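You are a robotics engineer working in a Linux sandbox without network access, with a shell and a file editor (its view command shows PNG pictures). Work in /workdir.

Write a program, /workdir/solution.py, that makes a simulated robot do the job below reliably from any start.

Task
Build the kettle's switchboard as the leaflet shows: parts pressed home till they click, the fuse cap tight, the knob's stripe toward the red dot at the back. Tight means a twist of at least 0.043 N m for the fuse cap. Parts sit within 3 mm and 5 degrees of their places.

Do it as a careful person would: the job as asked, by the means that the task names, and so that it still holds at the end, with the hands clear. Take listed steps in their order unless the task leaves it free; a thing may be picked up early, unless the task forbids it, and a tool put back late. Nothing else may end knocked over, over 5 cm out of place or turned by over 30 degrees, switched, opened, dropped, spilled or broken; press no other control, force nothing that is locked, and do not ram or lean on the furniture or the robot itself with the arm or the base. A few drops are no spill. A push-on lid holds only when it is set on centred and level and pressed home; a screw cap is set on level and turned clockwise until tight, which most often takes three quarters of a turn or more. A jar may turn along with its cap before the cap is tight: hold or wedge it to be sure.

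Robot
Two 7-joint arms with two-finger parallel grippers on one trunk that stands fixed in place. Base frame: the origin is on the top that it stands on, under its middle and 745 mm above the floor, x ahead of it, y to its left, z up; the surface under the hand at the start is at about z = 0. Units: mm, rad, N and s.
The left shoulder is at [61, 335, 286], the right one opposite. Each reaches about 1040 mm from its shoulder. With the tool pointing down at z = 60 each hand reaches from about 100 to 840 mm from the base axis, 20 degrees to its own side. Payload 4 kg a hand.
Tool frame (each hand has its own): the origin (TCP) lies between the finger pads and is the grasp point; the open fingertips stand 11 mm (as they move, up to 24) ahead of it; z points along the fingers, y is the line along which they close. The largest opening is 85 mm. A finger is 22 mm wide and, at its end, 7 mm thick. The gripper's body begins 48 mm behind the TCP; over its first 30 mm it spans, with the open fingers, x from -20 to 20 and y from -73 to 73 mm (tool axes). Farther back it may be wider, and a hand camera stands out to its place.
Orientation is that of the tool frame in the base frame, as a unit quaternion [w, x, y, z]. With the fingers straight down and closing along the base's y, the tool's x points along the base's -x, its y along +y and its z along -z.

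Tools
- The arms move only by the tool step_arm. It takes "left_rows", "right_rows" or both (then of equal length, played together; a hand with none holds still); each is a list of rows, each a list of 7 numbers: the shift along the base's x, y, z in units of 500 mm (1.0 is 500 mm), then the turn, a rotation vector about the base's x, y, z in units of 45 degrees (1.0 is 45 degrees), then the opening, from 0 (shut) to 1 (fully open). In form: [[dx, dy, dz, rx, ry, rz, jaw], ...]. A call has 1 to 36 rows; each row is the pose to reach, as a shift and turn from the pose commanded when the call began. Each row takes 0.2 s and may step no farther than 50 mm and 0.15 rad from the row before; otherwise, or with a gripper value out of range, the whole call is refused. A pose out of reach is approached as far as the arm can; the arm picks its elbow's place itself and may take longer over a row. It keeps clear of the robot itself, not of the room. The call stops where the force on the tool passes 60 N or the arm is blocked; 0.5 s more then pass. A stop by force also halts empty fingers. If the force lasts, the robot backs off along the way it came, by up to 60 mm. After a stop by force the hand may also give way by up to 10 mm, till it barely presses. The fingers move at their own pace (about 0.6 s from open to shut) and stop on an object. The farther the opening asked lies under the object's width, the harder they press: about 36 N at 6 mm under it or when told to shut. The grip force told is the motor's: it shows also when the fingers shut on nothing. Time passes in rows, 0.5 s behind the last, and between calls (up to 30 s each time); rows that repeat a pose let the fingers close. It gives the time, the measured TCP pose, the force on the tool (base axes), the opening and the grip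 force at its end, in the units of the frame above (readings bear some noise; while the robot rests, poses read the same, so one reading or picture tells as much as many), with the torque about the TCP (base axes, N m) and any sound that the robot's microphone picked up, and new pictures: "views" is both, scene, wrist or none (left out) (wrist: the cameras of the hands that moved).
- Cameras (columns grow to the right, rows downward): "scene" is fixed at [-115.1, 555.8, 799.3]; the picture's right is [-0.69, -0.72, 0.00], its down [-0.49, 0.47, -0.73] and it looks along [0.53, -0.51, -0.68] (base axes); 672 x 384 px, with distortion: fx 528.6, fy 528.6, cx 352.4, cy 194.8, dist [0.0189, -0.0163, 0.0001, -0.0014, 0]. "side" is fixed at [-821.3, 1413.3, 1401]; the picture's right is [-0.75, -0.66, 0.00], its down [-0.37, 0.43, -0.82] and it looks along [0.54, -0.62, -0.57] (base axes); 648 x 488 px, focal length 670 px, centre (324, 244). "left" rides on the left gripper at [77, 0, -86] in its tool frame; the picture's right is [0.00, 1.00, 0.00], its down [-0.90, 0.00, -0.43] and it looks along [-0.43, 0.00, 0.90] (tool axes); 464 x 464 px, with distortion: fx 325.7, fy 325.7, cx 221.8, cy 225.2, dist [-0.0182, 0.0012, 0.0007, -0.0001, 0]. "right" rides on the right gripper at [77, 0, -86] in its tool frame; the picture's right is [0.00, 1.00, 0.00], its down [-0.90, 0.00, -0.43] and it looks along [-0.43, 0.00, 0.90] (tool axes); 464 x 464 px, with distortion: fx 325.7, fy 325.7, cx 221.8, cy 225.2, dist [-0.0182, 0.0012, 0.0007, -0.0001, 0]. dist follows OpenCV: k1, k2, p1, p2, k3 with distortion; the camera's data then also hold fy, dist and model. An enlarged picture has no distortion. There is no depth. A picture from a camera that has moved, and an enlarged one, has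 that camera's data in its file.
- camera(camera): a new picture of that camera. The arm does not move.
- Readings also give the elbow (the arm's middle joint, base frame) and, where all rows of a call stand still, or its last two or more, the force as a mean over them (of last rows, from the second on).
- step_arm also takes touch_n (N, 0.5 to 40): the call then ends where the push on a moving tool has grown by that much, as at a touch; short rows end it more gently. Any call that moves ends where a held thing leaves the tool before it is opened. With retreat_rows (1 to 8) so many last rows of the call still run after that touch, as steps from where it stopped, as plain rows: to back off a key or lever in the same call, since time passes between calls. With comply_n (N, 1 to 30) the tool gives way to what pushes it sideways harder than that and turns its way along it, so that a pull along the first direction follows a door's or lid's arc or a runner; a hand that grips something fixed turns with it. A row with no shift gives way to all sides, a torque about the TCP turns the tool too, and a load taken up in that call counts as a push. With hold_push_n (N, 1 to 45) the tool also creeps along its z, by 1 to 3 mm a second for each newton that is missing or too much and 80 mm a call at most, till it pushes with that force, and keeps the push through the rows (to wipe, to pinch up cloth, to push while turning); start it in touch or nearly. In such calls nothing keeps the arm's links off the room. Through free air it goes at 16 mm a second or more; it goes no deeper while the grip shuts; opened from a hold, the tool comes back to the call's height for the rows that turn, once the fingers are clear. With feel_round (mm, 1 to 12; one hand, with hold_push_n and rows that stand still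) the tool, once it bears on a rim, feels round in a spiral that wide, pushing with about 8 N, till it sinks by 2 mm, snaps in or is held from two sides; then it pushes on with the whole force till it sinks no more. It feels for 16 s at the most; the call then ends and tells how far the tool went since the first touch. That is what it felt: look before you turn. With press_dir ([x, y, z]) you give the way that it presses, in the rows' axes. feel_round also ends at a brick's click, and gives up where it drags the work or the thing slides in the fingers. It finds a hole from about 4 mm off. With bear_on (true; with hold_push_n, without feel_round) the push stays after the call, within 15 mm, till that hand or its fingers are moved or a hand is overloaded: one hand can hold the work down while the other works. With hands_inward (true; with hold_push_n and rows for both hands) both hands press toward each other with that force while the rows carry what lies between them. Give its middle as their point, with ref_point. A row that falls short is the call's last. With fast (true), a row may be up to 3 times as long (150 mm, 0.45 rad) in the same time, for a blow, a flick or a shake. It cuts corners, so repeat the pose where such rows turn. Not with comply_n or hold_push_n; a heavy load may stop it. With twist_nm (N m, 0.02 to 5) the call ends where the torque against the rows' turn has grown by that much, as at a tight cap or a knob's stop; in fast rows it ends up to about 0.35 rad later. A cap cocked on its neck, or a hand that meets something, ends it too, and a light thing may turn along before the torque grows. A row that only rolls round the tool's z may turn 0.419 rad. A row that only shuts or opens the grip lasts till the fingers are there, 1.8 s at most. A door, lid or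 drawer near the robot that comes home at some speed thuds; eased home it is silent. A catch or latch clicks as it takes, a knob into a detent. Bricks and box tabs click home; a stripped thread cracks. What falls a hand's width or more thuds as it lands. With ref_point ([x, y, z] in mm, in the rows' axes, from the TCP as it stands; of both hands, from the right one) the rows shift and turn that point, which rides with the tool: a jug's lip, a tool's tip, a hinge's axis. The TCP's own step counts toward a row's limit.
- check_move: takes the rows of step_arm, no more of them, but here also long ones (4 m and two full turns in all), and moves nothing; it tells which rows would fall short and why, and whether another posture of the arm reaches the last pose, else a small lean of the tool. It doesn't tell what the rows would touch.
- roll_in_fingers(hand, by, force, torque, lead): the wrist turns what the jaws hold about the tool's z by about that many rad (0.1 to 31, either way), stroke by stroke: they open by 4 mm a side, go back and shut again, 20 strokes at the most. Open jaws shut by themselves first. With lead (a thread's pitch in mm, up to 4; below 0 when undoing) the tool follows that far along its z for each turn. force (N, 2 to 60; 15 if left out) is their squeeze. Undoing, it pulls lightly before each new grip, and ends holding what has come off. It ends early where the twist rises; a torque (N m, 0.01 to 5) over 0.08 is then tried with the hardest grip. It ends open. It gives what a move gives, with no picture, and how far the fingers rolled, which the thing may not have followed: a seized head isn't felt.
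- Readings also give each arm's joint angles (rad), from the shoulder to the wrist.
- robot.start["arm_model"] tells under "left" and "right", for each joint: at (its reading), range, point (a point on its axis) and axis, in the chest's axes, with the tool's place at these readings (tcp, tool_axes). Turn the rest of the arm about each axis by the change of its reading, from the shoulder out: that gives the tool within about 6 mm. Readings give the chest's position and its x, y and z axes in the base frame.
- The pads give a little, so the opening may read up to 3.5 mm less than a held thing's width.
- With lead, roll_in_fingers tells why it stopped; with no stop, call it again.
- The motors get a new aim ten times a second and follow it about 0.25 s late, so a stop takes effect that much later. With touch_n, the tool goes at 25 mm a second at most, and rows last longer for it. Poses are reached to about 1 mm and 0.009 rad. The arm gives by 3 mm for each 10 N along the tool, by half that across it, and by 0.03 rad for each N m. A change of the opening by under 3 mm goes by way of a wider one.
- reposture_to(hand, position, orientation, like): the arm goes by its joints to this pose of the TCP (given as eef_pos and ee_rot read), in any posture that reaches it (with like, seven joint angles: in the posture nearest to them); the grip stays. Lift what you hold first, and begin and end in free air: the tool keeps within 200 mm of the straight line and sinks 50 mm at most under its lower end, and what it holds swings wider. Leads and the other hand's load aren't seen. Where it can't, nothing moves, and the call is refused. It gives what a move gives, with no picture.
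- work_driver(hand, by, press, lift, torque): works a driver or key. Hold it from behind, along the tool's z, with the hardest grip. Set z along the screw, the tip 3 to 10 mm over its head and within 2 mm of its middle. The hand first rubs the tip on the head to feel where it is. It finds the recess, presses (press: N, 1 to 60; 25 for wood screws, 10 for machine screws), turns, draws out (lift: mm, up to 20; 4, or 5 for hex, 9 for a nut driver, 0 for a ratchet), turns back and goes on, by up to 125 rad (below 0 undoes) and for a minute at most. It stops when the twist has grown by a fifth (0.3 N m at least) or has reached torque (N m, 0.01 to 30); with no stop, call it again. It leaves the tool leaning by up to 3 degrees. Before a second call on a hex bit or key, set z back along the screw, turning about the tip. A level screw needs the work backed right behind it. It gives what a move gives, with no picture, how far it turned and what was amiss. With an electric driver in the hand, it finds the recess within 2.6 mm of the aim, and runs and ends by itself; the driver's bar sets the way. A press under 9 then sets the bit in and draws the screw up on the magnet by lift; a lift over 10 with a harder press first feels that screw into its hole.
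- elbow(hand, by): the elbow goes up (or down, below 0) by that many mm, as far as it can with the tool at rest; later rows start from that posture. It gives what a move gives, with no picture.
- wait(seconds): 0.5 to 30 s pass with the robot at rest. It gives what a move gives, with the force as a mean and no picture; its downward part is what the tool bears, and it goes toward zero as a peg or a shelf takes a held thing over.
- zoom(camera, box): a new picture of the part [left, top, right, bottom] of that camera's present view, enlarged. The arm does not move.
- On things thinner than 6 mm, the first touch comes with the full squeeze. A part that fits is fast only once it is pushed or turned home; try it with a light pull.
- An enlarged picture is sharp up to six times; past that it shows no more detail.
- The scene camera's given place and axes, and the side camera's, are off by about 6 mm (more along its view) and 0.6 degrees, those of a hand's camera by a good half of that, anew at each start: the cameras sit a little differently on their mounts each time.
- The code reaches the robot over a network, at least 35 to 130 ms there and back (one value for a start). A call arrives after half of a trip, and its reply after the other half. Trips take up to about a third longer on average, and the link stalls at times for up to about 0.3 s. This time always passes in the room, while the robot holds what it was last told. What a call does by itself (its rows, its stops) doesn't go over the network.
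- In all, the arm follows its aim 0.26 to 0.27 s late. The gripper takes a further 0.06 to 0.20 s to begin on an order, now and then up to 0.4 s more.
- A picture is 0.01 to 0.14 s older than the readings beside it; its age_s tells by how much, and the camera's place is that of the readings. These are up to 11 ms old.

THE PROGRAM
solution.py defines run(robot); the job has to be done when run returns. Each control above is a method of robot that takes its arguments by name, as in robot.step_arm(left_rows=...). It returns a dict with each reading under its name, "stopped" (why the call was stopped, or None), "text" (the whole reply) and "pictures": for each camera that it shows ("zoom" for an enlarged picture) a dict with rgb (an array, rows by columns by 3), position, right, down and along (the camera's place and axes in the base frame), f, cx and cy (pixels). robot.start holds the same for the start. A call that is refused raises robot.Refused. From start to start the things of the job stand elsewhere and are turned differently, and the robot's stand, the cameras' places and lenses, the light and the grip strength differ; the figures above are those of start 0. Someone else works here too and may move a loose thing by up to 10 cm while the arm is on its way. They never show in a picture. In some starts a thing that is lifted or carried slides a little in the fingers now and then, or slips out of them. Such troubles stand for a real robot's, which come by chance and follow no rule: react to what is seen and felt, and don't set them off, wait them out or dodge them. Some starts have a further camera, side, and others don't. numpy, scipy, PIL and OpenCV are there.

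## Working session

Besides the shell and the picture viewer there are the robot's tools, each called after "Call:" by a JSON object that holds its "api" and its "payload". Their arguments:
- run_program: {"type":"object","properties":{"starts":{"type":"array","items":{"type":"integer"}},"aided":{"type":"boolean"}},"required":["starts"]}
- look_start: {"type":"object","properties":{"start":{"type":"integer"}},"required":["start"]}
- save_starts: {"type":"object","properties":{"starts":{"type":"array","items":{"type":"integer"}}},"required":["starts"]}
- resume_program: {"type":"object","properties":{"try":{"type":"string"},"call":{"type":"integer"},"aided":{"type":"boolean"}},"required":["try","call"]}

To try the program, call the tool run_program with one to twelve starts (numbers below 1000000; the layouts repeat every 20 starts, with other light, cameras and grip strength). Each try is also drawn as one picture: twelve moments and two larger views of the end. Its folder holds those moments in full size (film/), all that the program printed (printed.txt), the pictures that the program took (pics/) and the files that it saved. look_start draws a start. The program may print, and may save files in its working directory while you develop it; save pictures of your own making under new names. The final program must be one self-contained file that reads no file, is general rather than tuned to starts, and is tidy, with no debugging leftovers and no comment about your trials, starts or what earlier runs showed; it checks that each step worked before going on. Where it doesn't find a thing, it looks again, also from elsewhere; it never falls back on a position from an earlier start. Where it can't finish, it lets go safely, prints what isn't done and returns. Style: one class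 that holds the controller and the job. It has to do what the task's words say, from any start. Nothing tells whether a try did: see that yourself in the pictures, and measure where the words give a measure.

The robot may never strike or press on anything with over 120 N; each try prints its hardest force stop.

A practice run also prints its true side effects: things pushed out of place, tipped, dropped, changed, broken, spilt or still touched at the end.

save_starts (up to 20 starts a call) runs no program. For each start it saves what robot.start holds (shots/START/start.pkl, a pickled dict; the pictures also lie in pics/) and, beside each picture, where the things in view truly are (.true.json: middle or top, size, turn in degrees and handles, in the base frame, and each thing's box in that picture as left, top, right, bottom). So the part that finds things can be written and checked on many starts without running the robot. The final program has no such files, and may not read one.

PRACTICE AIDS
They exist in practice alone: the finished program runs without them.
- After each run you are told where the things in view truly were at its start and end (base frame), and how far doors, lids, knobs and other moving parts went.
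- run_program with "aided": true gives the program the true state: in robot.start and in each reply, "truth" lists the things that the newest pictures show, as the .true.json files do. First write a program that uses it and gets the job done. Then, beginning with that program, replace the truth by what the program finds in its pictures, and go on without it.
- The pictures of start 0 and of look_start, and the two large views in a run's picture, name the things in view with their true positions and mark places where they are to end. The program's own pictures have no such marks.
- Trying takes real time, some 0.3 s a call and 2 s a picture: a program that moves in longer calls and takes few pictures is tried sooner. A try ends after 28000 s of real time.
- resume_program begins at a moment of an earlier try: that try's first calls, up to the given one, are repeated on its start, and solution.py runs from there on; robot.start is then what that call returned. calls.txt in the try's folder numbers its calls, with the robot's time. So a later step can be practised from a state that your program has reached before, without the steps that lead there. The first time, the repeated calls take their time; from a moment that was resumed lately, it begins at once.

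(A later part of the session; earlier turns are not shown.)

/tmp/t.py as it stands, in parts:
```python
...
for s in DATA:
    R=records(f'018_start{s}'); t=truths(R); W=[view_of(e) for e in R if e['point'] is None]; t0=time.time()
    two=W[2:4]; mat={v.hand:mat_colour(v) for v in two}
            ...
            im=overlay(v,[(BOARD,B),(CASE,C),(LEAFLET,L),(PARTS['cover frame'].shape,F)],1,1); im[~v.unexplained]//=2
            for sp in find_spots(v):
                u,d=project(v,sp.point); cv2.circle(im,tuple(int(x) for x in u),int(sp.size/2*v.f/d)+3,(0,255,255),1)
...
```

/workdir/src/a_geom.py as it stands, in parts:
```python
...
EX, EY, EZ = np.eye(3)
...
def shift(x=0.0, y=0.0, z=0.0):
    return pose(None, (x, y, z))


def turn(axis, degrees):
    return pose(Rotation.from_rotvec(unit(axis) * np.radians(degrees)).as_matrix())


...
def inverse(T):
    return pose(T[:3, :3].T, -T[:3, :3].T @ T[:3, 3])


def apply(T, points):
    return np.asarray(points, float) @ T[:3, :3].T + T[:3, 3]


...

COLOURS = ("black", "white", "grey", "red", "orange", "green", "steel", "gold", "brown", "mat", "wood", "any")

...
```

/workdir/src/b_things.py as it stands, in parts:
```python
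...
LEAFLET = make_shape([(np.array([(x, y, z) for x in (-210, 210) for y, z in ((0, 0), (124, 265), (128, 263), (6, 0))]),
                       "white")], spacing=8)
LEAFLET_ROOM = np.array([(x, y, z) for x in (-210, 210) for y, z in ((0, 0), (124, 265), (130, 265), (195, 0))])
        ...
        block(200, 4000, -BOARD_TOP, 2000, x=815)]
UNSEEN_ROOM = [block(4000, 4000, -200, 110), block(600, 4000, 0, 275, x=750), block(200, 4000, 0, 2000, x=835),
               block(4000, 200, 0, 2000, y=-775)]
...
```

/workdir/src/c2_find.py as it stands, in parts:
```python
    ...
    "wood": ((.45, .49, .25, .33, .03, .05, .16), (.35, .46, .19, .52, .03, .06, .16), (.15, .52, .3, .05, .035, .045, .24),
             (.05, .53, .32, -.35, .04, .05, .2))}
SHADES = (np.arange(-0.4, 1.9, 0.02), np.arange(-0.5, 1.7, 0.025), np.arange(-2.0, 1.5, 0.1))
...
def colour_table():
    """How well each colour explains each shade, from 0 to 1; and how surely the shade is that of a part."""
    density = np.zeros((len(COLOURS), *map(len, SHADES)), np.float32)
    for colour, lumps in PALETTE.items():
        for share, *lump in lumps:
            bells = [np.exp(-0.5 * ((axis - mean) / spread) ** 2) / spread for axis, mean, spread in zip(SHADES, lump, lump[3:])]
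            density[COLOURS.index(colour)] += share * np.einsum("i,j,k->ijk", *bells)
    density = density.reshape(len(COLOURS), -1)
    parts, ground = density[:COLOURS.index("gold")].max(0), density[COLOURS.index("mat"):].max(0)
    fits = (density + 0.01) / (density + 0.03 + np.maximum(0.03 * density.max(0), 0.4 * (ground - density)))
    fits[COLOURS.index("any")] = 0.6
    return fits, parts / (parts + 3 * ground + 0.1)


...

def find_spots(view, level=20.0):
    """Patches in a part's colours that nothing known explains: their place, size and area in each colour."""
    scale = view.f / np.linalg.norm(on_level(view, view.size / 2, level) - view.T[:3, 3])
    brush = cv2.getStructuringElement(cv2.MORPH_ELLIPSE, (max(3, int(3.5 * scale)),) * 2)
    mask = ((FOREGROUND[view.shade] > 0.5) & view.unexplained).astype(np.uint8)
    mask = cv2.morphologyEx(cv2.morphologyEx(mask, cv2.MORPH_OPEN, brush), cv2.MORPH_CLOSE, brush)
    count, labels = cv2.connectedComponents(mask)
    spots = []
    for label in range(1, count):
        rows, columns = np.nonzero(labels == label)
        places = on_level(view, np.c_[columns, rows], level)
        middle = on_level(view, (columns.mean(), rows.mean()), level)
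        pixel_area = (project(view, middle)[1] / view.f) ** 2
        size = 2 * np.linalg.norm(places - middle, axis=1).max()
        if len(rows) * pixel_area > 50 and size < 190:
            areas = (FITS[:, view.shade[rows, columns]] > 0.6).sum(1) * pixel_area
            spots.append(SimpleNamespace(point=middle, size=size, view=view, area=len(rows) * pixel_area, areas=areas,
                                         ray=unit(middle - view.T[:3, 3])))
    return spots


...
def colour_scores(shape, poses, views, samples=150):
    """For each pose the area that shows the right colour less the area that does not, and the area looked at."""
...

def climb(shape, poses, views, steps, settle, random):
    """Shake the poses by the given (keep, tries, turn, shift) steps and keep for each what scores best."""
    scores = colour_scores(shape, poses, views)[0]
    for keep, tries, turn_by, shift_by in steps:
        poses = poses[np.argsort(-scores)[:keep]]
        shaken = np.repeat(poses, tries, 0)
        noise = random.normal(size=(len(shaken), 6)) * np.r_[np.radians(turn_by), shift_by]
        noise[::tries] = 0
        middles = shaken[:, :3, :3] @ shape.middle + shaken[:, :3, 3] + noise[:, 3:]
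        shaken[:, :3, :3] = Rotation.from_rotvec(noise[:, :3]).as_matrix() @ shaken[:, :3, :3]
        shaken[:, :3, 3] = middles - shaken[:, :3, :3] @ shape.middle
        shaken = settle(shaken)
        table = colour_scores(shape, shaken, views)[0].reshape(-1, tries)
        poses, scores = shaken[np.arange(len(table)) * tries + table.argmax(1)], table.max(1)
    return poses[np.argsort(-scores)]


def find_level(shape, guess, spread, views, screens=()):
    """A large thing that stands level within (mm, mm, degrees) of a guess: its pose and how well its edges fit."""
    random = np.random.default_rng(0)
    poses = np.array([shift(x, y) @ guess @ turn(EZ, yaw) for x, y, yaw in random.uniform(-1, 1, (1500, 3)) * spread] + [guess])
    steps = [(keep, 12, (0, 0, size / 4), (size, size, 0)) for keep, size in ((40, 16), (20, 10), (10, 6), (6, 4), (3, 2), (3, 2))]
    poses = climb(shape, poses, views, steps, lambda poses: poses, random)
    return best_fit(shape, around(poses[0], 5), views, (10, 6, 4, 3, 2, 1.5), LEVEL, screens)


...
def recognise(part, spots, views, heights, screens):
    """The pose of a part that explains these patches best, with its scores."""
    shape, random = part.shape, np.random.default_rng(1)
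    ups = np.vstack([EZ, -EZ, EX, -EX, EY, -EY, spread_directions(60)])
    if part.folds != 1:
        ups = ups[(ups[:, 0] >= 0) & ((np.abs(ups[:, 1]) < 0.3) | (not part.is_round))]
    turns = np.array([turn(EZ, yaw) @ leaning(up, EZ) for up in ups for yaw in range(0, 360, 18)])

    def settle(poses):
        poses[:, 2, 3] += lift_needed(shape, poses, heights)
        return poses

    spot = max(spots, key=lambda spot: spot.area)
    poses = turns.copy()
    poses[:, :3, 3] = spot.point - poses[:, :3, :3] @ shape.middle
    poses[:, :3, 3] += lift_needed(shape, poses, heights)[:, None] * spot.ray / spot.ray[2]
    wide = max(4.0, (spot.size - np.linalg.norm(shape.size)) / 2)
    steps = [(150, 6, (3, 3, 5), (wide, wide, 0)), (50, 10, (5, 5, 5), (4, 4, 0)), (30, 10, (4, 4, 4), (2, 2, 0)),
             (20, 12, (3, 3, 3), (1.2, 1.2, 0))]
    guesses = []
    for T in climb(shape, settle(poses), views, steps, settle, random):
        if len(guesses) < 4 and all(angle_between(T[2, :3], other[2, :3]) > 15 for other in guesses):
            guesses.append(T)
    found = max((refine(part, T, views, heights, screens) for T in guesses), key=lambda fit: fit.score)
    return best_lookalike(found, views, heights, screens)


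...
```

View /tmp/m.png

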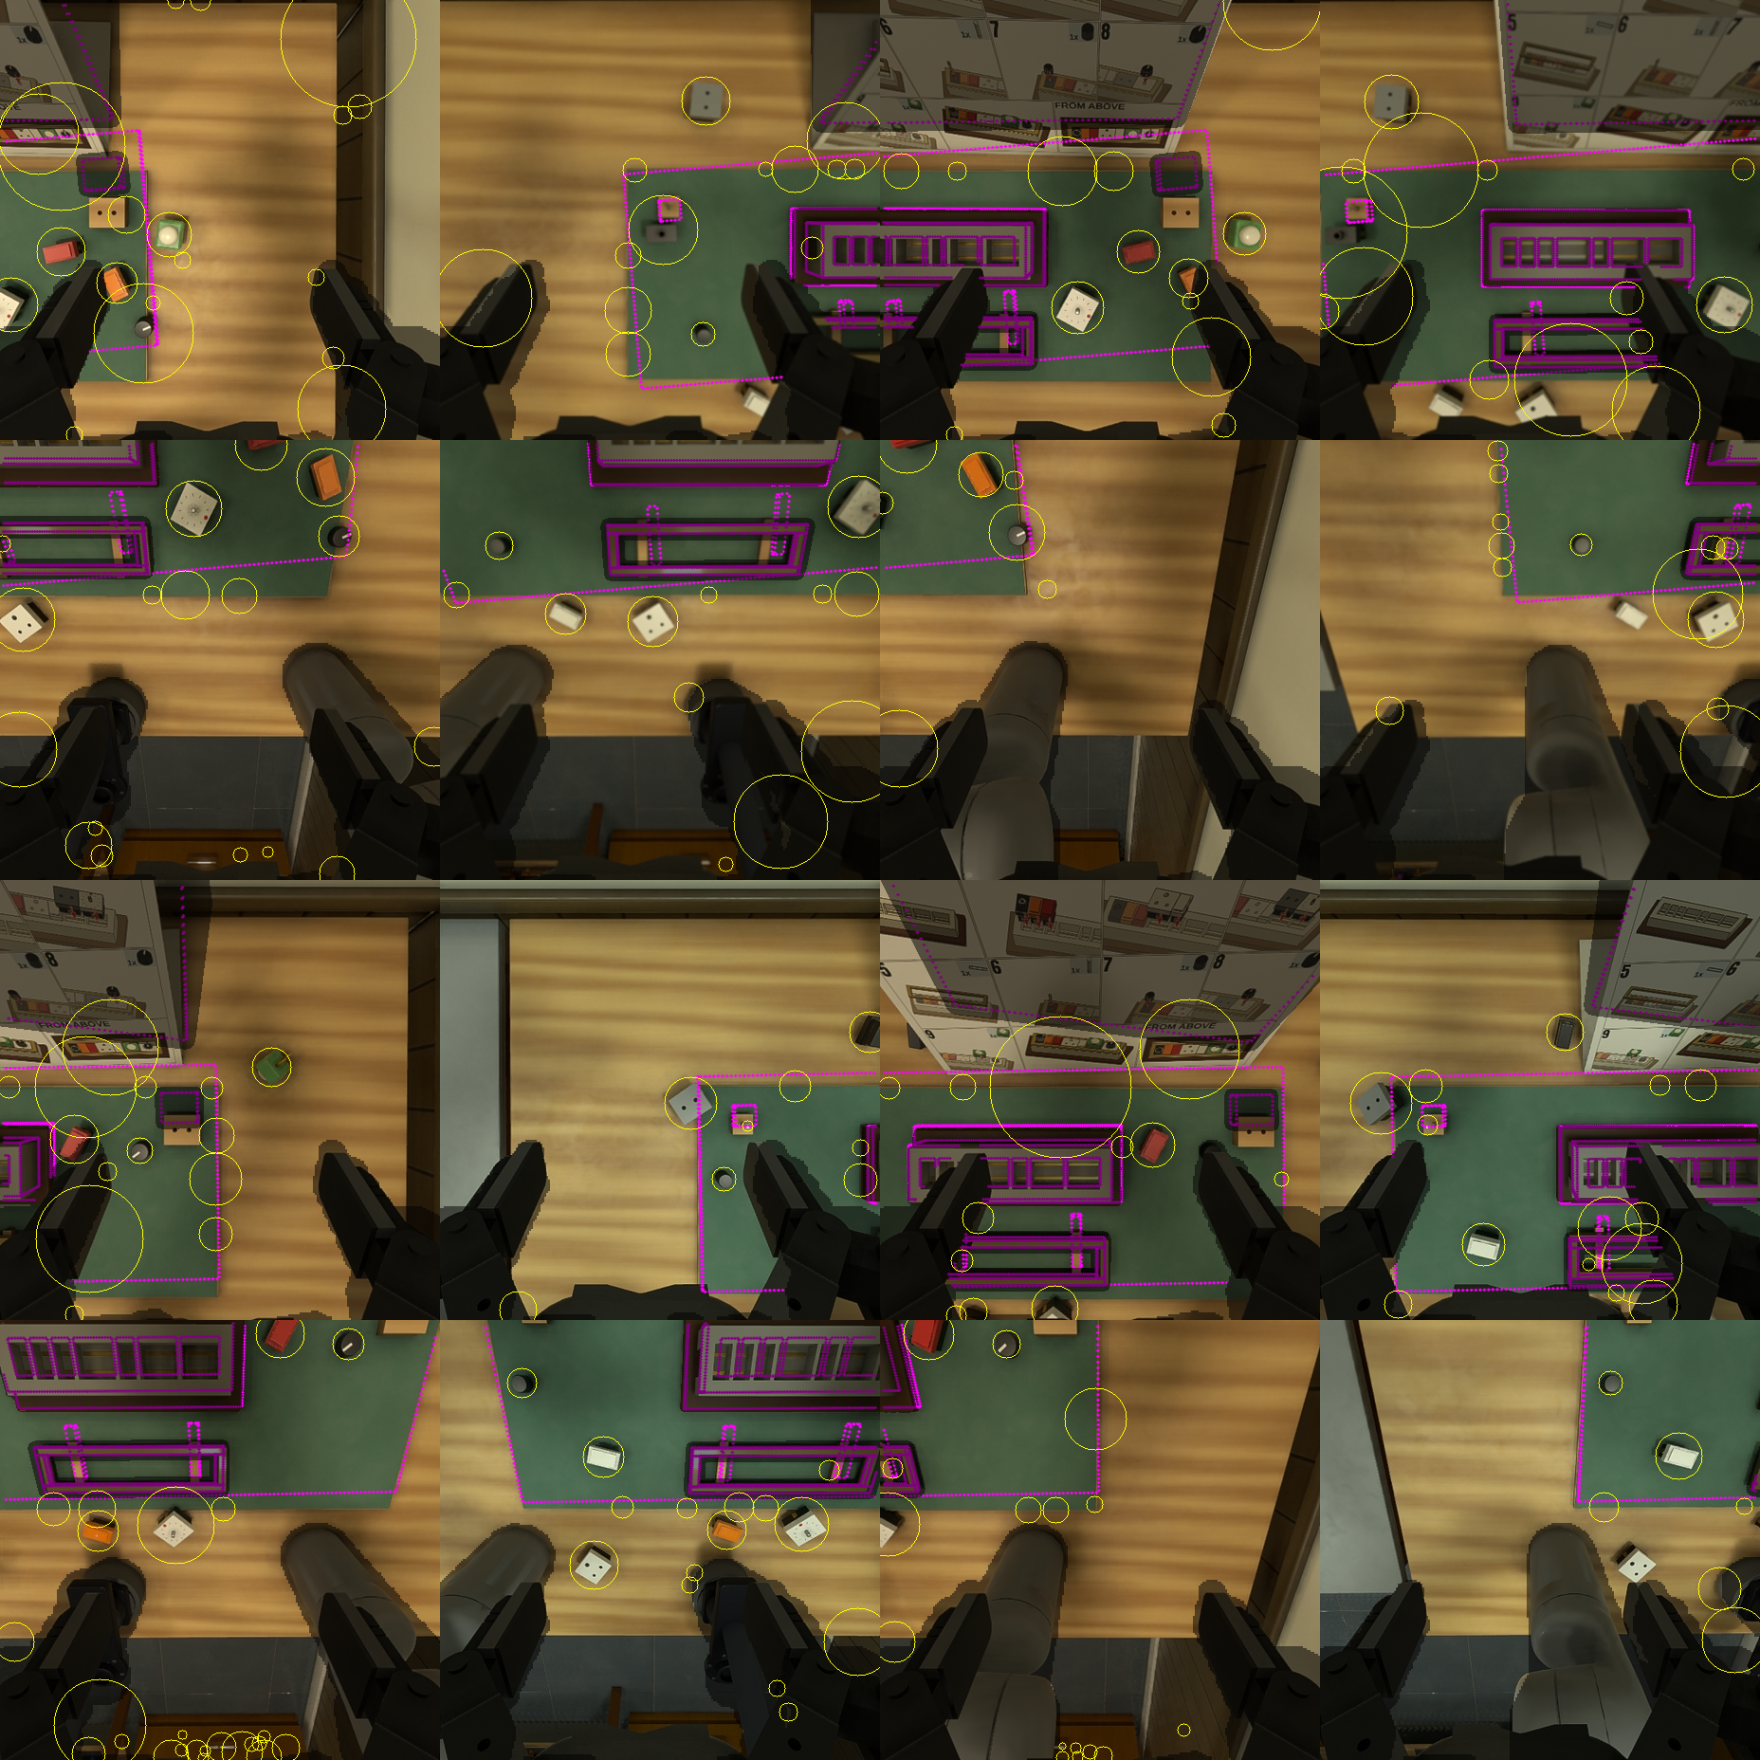

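```bash
cd /workdir && python3 - <<'E'
p='src/a_geom.py'; s=open(p).read()
s=s.replace('"mat", "wood", "any")','"mat", "wood", "print", "any")')
open(p,'w').write(s)
p='src/b_things.py'; s=open(p).read()
s=s.replace('''                       "white")], spacing=8)''','''                       "print")], spacing=8)''')
s=s.replace('''UNSEEN_ROOM =''','''TABLE_TOP = np.array([(-610, -420), (695, 425)])
UNSEEN_ROOM =''')
open(p,'w').write(s)
p='src/c2_find.py'; s=open(p).read()
s=s.replace('''(.05, .53, .32, -.35, .04, .05, .2))}''','''(.05, .53, .32, -.35, .04, .05, .2), (.04, .15, .08, .05, .08, .04, .25), (.04, .33, .15, .15, .08, .05, .3))}''')
s=s.replace('''    fits[COLOURS.index("any")] = 0.6
''','''    mat, wood = fits[COLOURS.index("mat")].copy(), fits[COLOURS.index("wood")]
    fits[COLOURS.index("mat")], fits[COLOURS.index("print")] = (1 + mat - wood) / 2, 0.8 - 0.8 * np.maximum(mat, wood)
    fits[COLOURS.index("any")] = 0.6
''')
s=s.replace("brush = cv2.getStructuringElement(cv2.MORPH_ELLIPSE, (max(3, int(3.5 * scale)),) * 2)","brush = np.ones((max(3, 2 * int(1.5 * scale) + 1),) * 2, np.uint8)")
s=s.replace("def climb(shape, poses, views, steps, settle, random):","def climb(shape, poses, views, steps, settle, samples=150):")
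s=s.replace('''    scores = colour_scores(shape, poses, views)[0]
    for keep''','''    random = np.random.default_rng(0)
    scores = colour_scores(shape, poses, views, samples)[0]
    for keep''').replace("colour_scores(shape, shaken, views)[0]","colour_scores(shape, shaken, views, samples)[0]")
s=s.replace('''    random = np.random.default_rng(0)
    poses = np.array([shift(x, y) @ guess @ turn(EZ, yaw) for x, y, yaw in random.uniform(-1, 1, (1500, 3)) * spread] + [guess])
    steps = [(keep, 12, (0, 0, size / 4), (size, size, 0)) for keep, size in ((40, 16), (20, 10), (10, 6), (6, 4), (3, 2), (3, 2))]
    poses = climb(shape, poses, views, steps, lambda poses: poses, random)
''','''    offsets = np.random.default_rng(0).uniform(-1, 1, (600, 3)) * spread
    poses = np.array([guess] + [shift(x, y) @ guess @ turn(EZ, yaw) for x, y, yaw in offsets])
    steps = [(keep, 12, (0, 0, size / 4), (size, size, 0)) for keep, size in ((20, 16), (10, 10), (6, 6), (4, 4), (3, 3), (3, 2))]
    poses = climb(shape, poses, views, steps, lambda poses: poses, 1000)
''')
s=s.replace("    shape, random = part.shape, np.random.default_rng(1)\n","    shape = part.shape\n").replace("steps, settle, random):","steps, settle):")
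s=s.replace("def find_spots(view, level=20.0):","def find_spots(view, board, level=20.0):")
s=s.replace('''        if len(rows) * pixel_area > 50 and size < 190:''','''        on_board = apply(inverse(board), middle)[:2]
        if len(rows) * pixel_area > 50 and size < 190 and (TABLE_TOP[0] < on_board).all() and (on_board < TABLE_TOP[1]).all():''')
open(p,'w').write(s)
E
sed -i 's/W=\[view_of(e) for e in R/W=[view_of(e,cal[s][0]) for e in R/; s/frame=(PARTS\[.cover frame.\].shape,F)),8)/frame=(PARTS["cover frame"].shape,F)),4)/; s/find_spots(v)/find_spots(v,B)/' /tmp/t.py; cp /tmp/t.py /tmp/big.py; python3 /tmp/big.py
```

```text
22 4.8 board [-1.6, -0.2, -0.0] 0.54 case [0.1, 0.2, 0.2] 0.83 leaf [39.3, 9.9, 1.3] 0.28 frame [-0.5, -0.2, -0.0] 0.73
24 3.8 board [-1.6, -0.1, -0.1] 0.52 case [0.4, 0.6, 0.1] 0.84 leaf [2.9, -0.8, 0.4] 0.8 frame [0.4, 0.2, 0.1] 0.7
27 3.3 board [3.1, 0.5, 0.3] 0.49 case [0.3, 0.3, 0.1] 0.82 leaf [39.5, -8.4, 3.8] 0.38 frame [0.8, 0.3, 0.2] 0.73
28 3.4 board [-0.5, -0.8, -0.2] 0.53 case [0.3, 0.0, 0.1] 0.82 leaf [20.3, 17.2, -5.6] 0.41 frame [0.7, -0.1, 0.1] 0.73
30 3.5 board [1.7, 0.4, -0.6] 0.51 case [0.3, 0.5, -0.2] 0.68 leaf [49.2, 21.8, -1.2] 0.31 frame [0.5, 0.5, -0.1] 0.7
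31 3.4 board [2.8, -0.5, -0.4] 0.53 case [0.1, -0.2, -0.2] 0.72 leaf [39.7, -8.9, 0.9] 0.45 frame [0.7, -0.1, -0.2] 0.68
32 4.1 board [-1.0, 0.0, -0.2] 0.47 case [0.3, -0.0, -0.1] 0.83 leaf [3.3, 0.5, -0.2] 0.76 frame [0.7, 0.1, -0.0] 0.72
33 4.6 board [2.3, -0.8, -0.6] 0.47 case [0.3, -0.2, -0.1] 0.7 leaf [51.6, 0.9, -0.5] 0.47 frame [0.6, 0.1, -0.1] 0.7
34 5.0 board [-2.1, -0.2, -0.3] 0.47 case [-0.1, 0.2, 0.0] 0.85 leaf [1.9, 4.0, 0.0] 0.75 frame [0.3, 0.2, 0.1] 0.78
35 4.5 board [2.9, 0.5, 0.3] 0.58 case [0.1, 0.1, 0.1] 0.81 leaf [57.1, -3.6, -2.8] 0.32 frame [0.3, -0.2, -0.0] 0.75
37 4.4 board [-1.2, -0.3, -0.4] 0.56 case [0.1, 0.2, 0.1] 0.75 leaf [55.9, 24.9, -4.4] 0.35 frame [0.4, -0.0, 0.1] 0.68
39 4.4 board [1.8, -0.1, -0.6] 0.52 case [0.3, 0.1, -0.2] 0.7 leaf [39.3, -6.6, 1.1] 0.36 frame [0.5, 0.3, -0.2] 0.72
```

View /tmp/m.png

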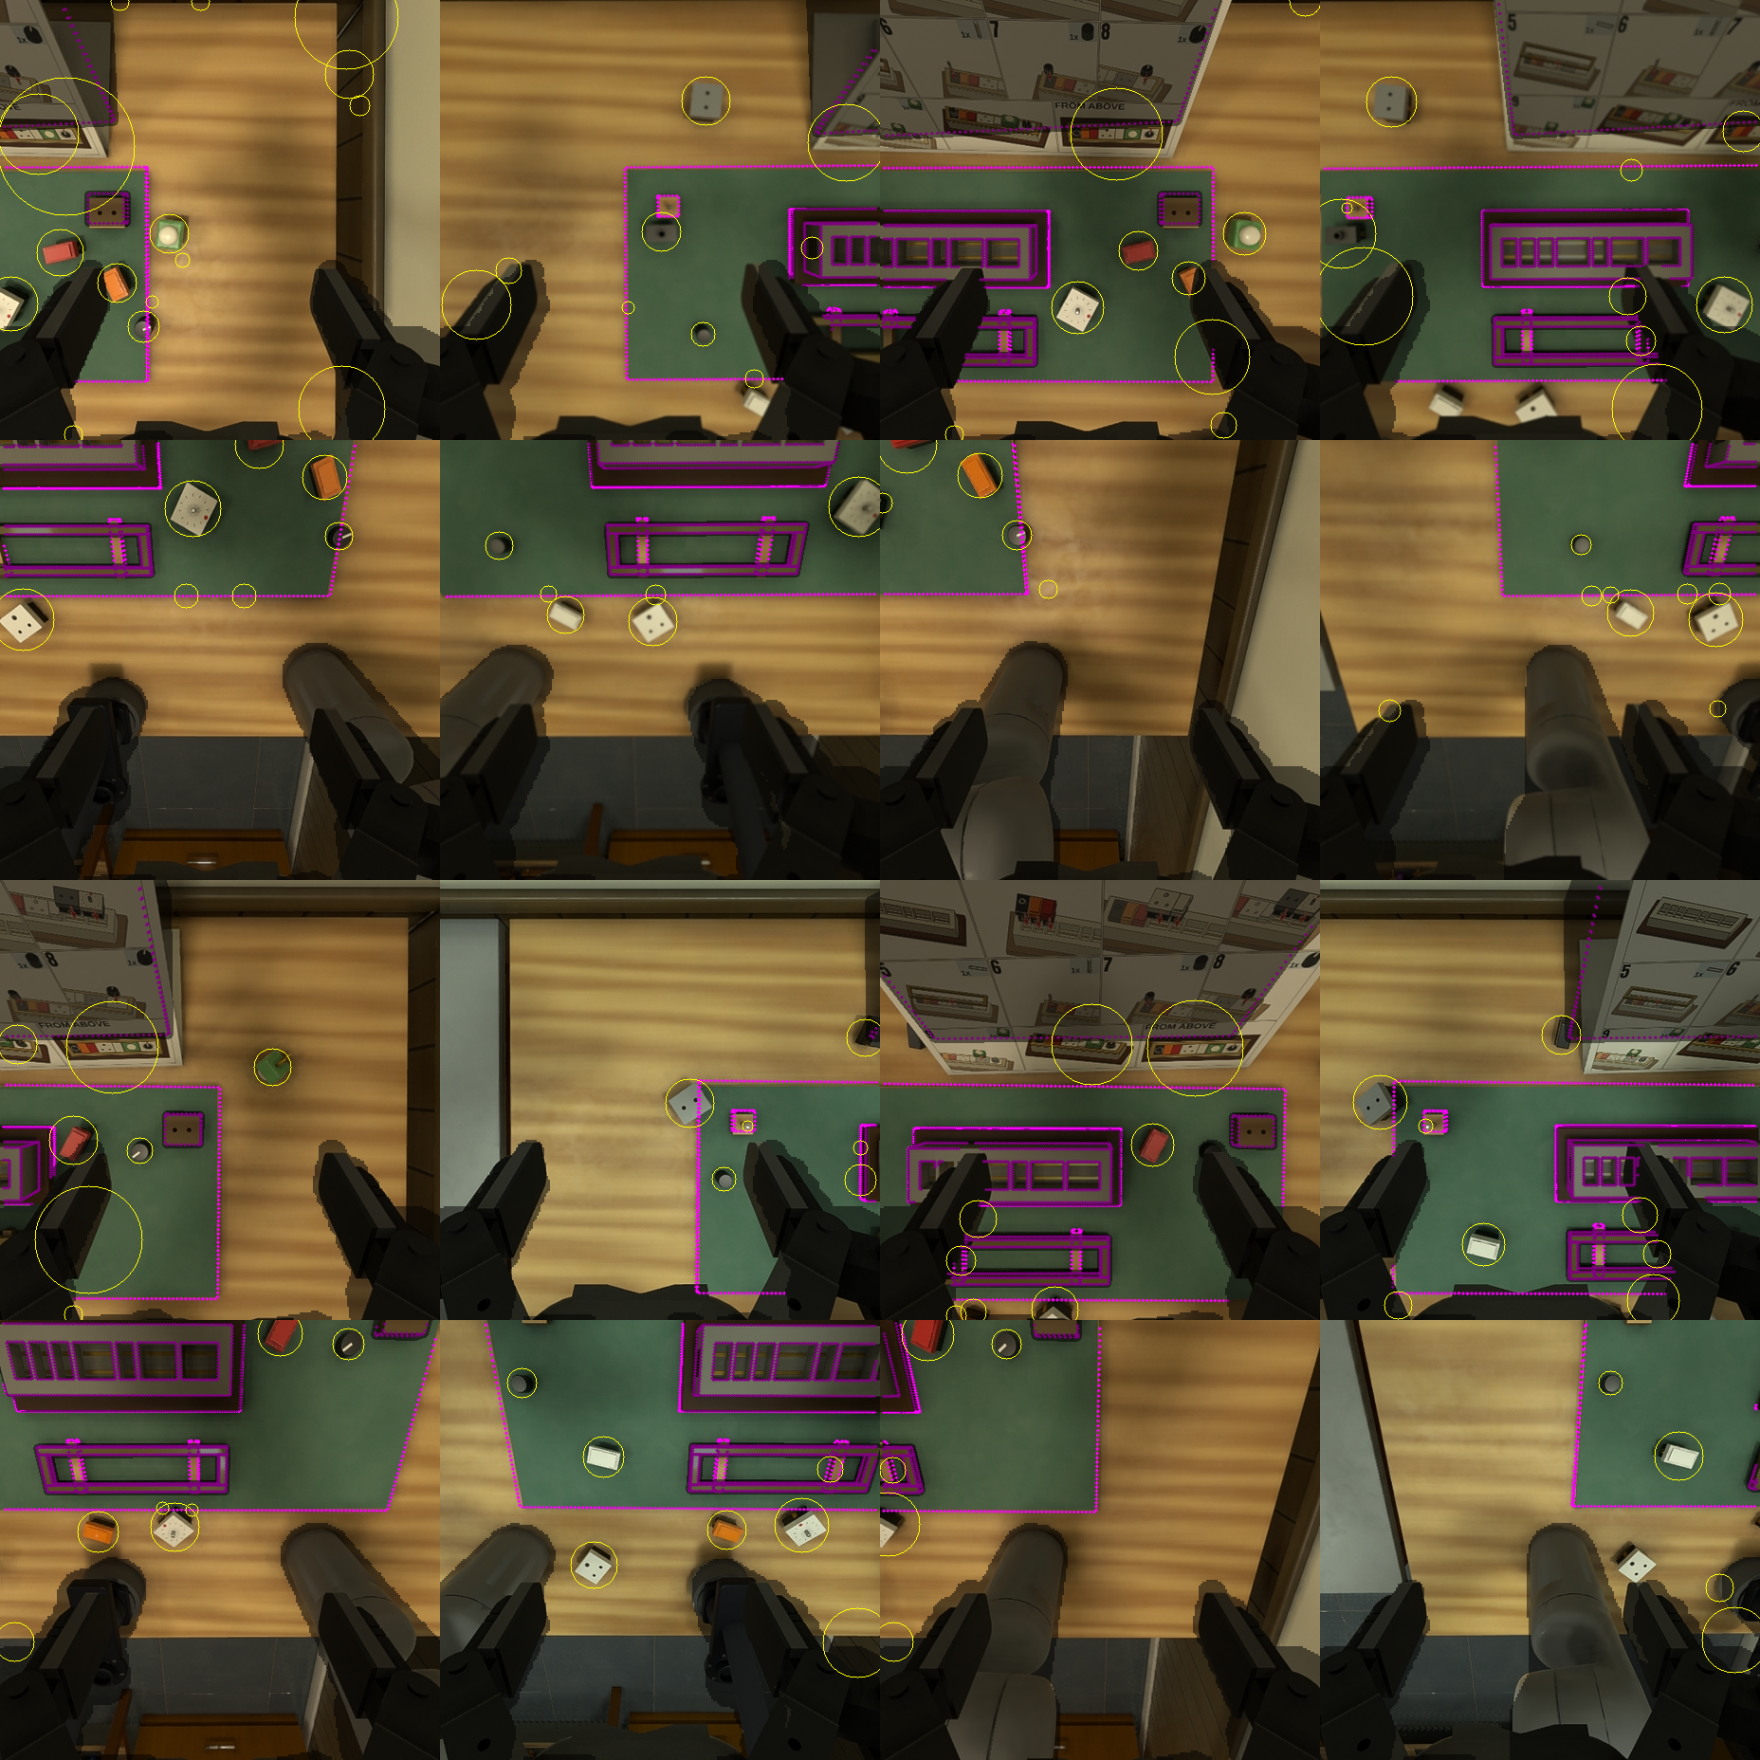

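```bash
cd /workdir; ls; wc -l src/*.py dev2/*.py; cat src/a_geom.py
```

```text
build2.sh
build_dev.sh
dbg.py
dev
dev2
lib.py
meas.py
mock.py
mont.py
pics
plot_layouts.py
runs
shots
solution.py
src
start0
truth.py
  183 src/a_geom.py
   97 src/b_things.py
  188 src/c1_pictures.py
  242 src/c2_find.py
  205 src/d_arm.py
  177 src/y1_control.py
   29 dev2/d1.py
   51 dev2/log.py
 1172 total
import itertools
import re
from types import SimpleNamespace

import cv2
import numpy as np
from scipy.optimize import least_squares, linear_sum_assignment
from scipy.spatial import ConvexHull
from scipy.spatial.transform import Rotation

# ---------------------------------------------------------------- poses (4 x 4, mm)

EX, EY, EZ = np.eye(3)


def unit(v):
    v = np.asarray(v, float)
    return v / (np.linalg.norm(v, axis=-1, keepdims=True) + 1e-12)


def pose(rotation=None, position=(0, 0, 0)):
    T = np.eye(4)
    if rotation is not None:
        T[:3, :3] = rotation
    T[:3, 3] = position
    return T


def shift(x=0.0, y=0.0, z=0.0):
    return pose(None, (x, y, z))


def turn(axis, degrees):
    return pose(Rotation.from_rotvec(unit(axis) * np.radians(degrees)).as_matrix())


def twist(v):
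    """The pose for a rotation vector followed by a shift."""
    return pose(cv2.Rodrigues(np.array(v[:3], float))[0], v[3:])


def rotvec(R):
    return Rotation.from_matrix(R[:3, :3]).as_rotvec()


def inverse(T):
    return pose(T[:3, :3].T, -T[:3, :3].T @ T[:3, 3])


def apply(T, points):
    return np.asarray(points, float) @ T[:3, :3].T + T[:3, 3]


def angle_between(a, b):
    return float(np.degrees(np.arccos(np.clip(unit(a) @ unit(b), -1, 1))))


def tilt(T):
    return angle_between(T[:3, 2], EZ)


def about(point, T):
    """The motion T, made about this point."""
    return pose(None, point) @ T @ pose(None, -np.asarray(point))


def spread_directions(count):
    z, a = 1 - (2 * np.arange(count) + 1) / count, 2.39996 * np.arange(count)
    return np.c_[np.sqrt(1 - z * z) * np.cos(a), np.sqrt(1 - z * z) * np.sin(a), z]


def leaning(source, target):
    """The shortest turn that takes one direction to another."""
    axis = np.cross(source, target)
    return turn(axis if np.linalg.norm(axis) > 1e-9 else EX, angle_between(source, target))


def gap(A, B):
    """How far two poses lie apart: mm and degrees."""
    return float(np.linalg.norm(A[:3, 3] - B[:3, 3])), float(np.degrees(np.linalg.norm(rotvec(A @ inverse(B)))))


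# ---------------------------------------------------------------- shapes: convex solids and the marks drawn on them

COLOURS = ("black", "white", "grey", "red", "orange", "green", "steel", "gold", "brown", "mat", "wood", "print", "any")


def block(width, depth, low, high, x=0.0, y=0.0):
    return np.array([(x + i * width / 2, y + k * depth / 2, z) for i in (-1, 1) for k in (-1, 1) for z in (low, high)])


def ring(diameter, z, x=0.0, y=0.0, sides=24):
    a = np.arange(sides) * 2 * np.pi / sides
    return np.c_[x + diameter / 2 * np.cos(a), y + diameter / 2 * np.sin(a), np.full(sides, float(z))]


def lathe(*profile, x=0.0, y=0.0, sides=24):
    """A round solid through the given (diameter, height) pairs."""
    return np.vstack([ring(diameter, z, x, y, sides) for diameter, z in profile])


def outline(width, depth, z, x=0.0, y=0.0):
    return np.array([(x + i * width / 2, y + k * depth / 2, z) for i, k in ((-1, -1), (1, -1), (1, 1), (-1, 1))])


def planes_of(points):
    equations = ConvexHull(points).equations
    return equations[np.unique(np.round(equations, 5) + 0.0, axis=0, return_index=True)[1]]


def moved_planes(T, plane_sets):
    back = inverse(T)
    return [planes @ back for planes in plane_sets]


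def edge_samples(solids, marks, spacing):
    """Rows of place, direction, the normals on either side, length, and 0 / 1 / 2 for a crease, a rounding, a mark."""
    rows = []

    def add(a, b, first, second, kind):
        length = np.linalg.norm(b - a)
        count = max(1, round(length / spacing))
        for t in (np.arange(count) + 0.5) / count:
            rows.append([*(a + t * (b - a)), *((b - a) / length), *first, *second, length / count, kind])

    for points, _ in solids:
        hull = ConvexHull(points)
        for i, (corners, neighbours) in enumerate(zip(hull.simplices, hull.neighbors)):
            for opposite, k in enumerate(neighbours):
                first, second = hull.equations[i, :3], hull.equations[k, :3]
                if k > i and first @ second < 0.9999:
                    add(*points[np.delete(corners, opposite)], first, second, first @ second > 0.45)
    for points, normal, _ in marks:
        for a, b in zip(points, np.roll(points, -1, axis=0)):
            add(a, b, normal, normal, 2)
    return np.array(rows)


def skin_samples(solids, marks, spacing):
    """Rows of place, normal, area and colour, spread evenly over the surfaces."""
    rows = []
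    for points, colour in solids:
        hull = ConvexHull(points)
        a, b, c = points[hull.simplices].transpose(1, 0, 2)
        areas = np.linalg.norm(np.cross(b - a, c - a), axis=1) / 2
        count = max(12, int(areas.sum() / spacing ** 2))
        steps = np.arange(count) + 0.5
        face = np.searchsorted(np.cumsum(areas), steps / count * areas.sum())
        u, v = np.sqrt(steps * 0.7548777 % 1)[:, None], (steps * 0.5698403 % 1)[:, None]
        places = (1 - u) * a[face] + u * (1 - v) * b[face] + u * v * c[face]
        rows.append(np.c_[places, hull.equations[face, :3], np.tile((areas.sum() / count, COLOURS.index(colour)), (count, 1))])
    rows = np.vstack(rows)
    for points, normal, colour in marks:
        if colour:
            prism = planes_of(np.vstack([points - 0.5 * normal, points + 0.5 * normal]))
            rows[(rows[:, :3] @ prism[:, :3].T + prism[:, 3]).max(1) < 0, 7] = COLOURS.index(colour)
    return rows


def make_shape(solids, marks=(), spacing=1.5):
    """A shape from convex solids (points, colour) and closed marks (points, normal, colour) that lie on them."""
    edges, skin = edge_samples(solids, marks, spacing), skin_samples(solids, marks, 1.8 * spacing)
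    corners = np.vstack([points for points, _ in solids])
    return SimpleNamespace(points=edges[:, :3], tangents=edges[:, 3:6], first=edges[:, 6:9], second=edges[:, 9:12],
                           length=edges[:, 12], rounded=edges[:, 13] == 1, mark=edges[:, 13] == 2,
                           skin=skin[:, :3], normals=skin[:, 3:6], area=skin[:, 6], colour=skin[:, 7].astype(int),
                           solids=solids, marks=marks, planes=[planes_of(points) for points, _ in solids],
                           corners=corners[ConvexHull(corners).vertices], middle=(corners.min(0) + corners.max(0)) / 2,
                           size=np.ptp(corners, axis=0), shown=None)


def hidden(points, eye, plane_sets, clearance=0.25):
    """Which points the convex solids hide from the eye."""
    rays = eye - points
    covered = np.zeros(len(points), bool)
    for planes in plane_sets:
        height = points @ planes[:, :3].T + planes[:, 3] + clearance
        slope = rays @ planes[:, :3].T
        t = -height / np.where(np.abs(slope) < 1e-9, 1e-9, slope)
        enter = np.where(slope < 0, t, 0).max(1)
        leave = np.where(slope >= 0, t, 1).min(1)
        covered |= np.maximum(enter, 0) < np.minimum(leave, 1)
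    return covered
```

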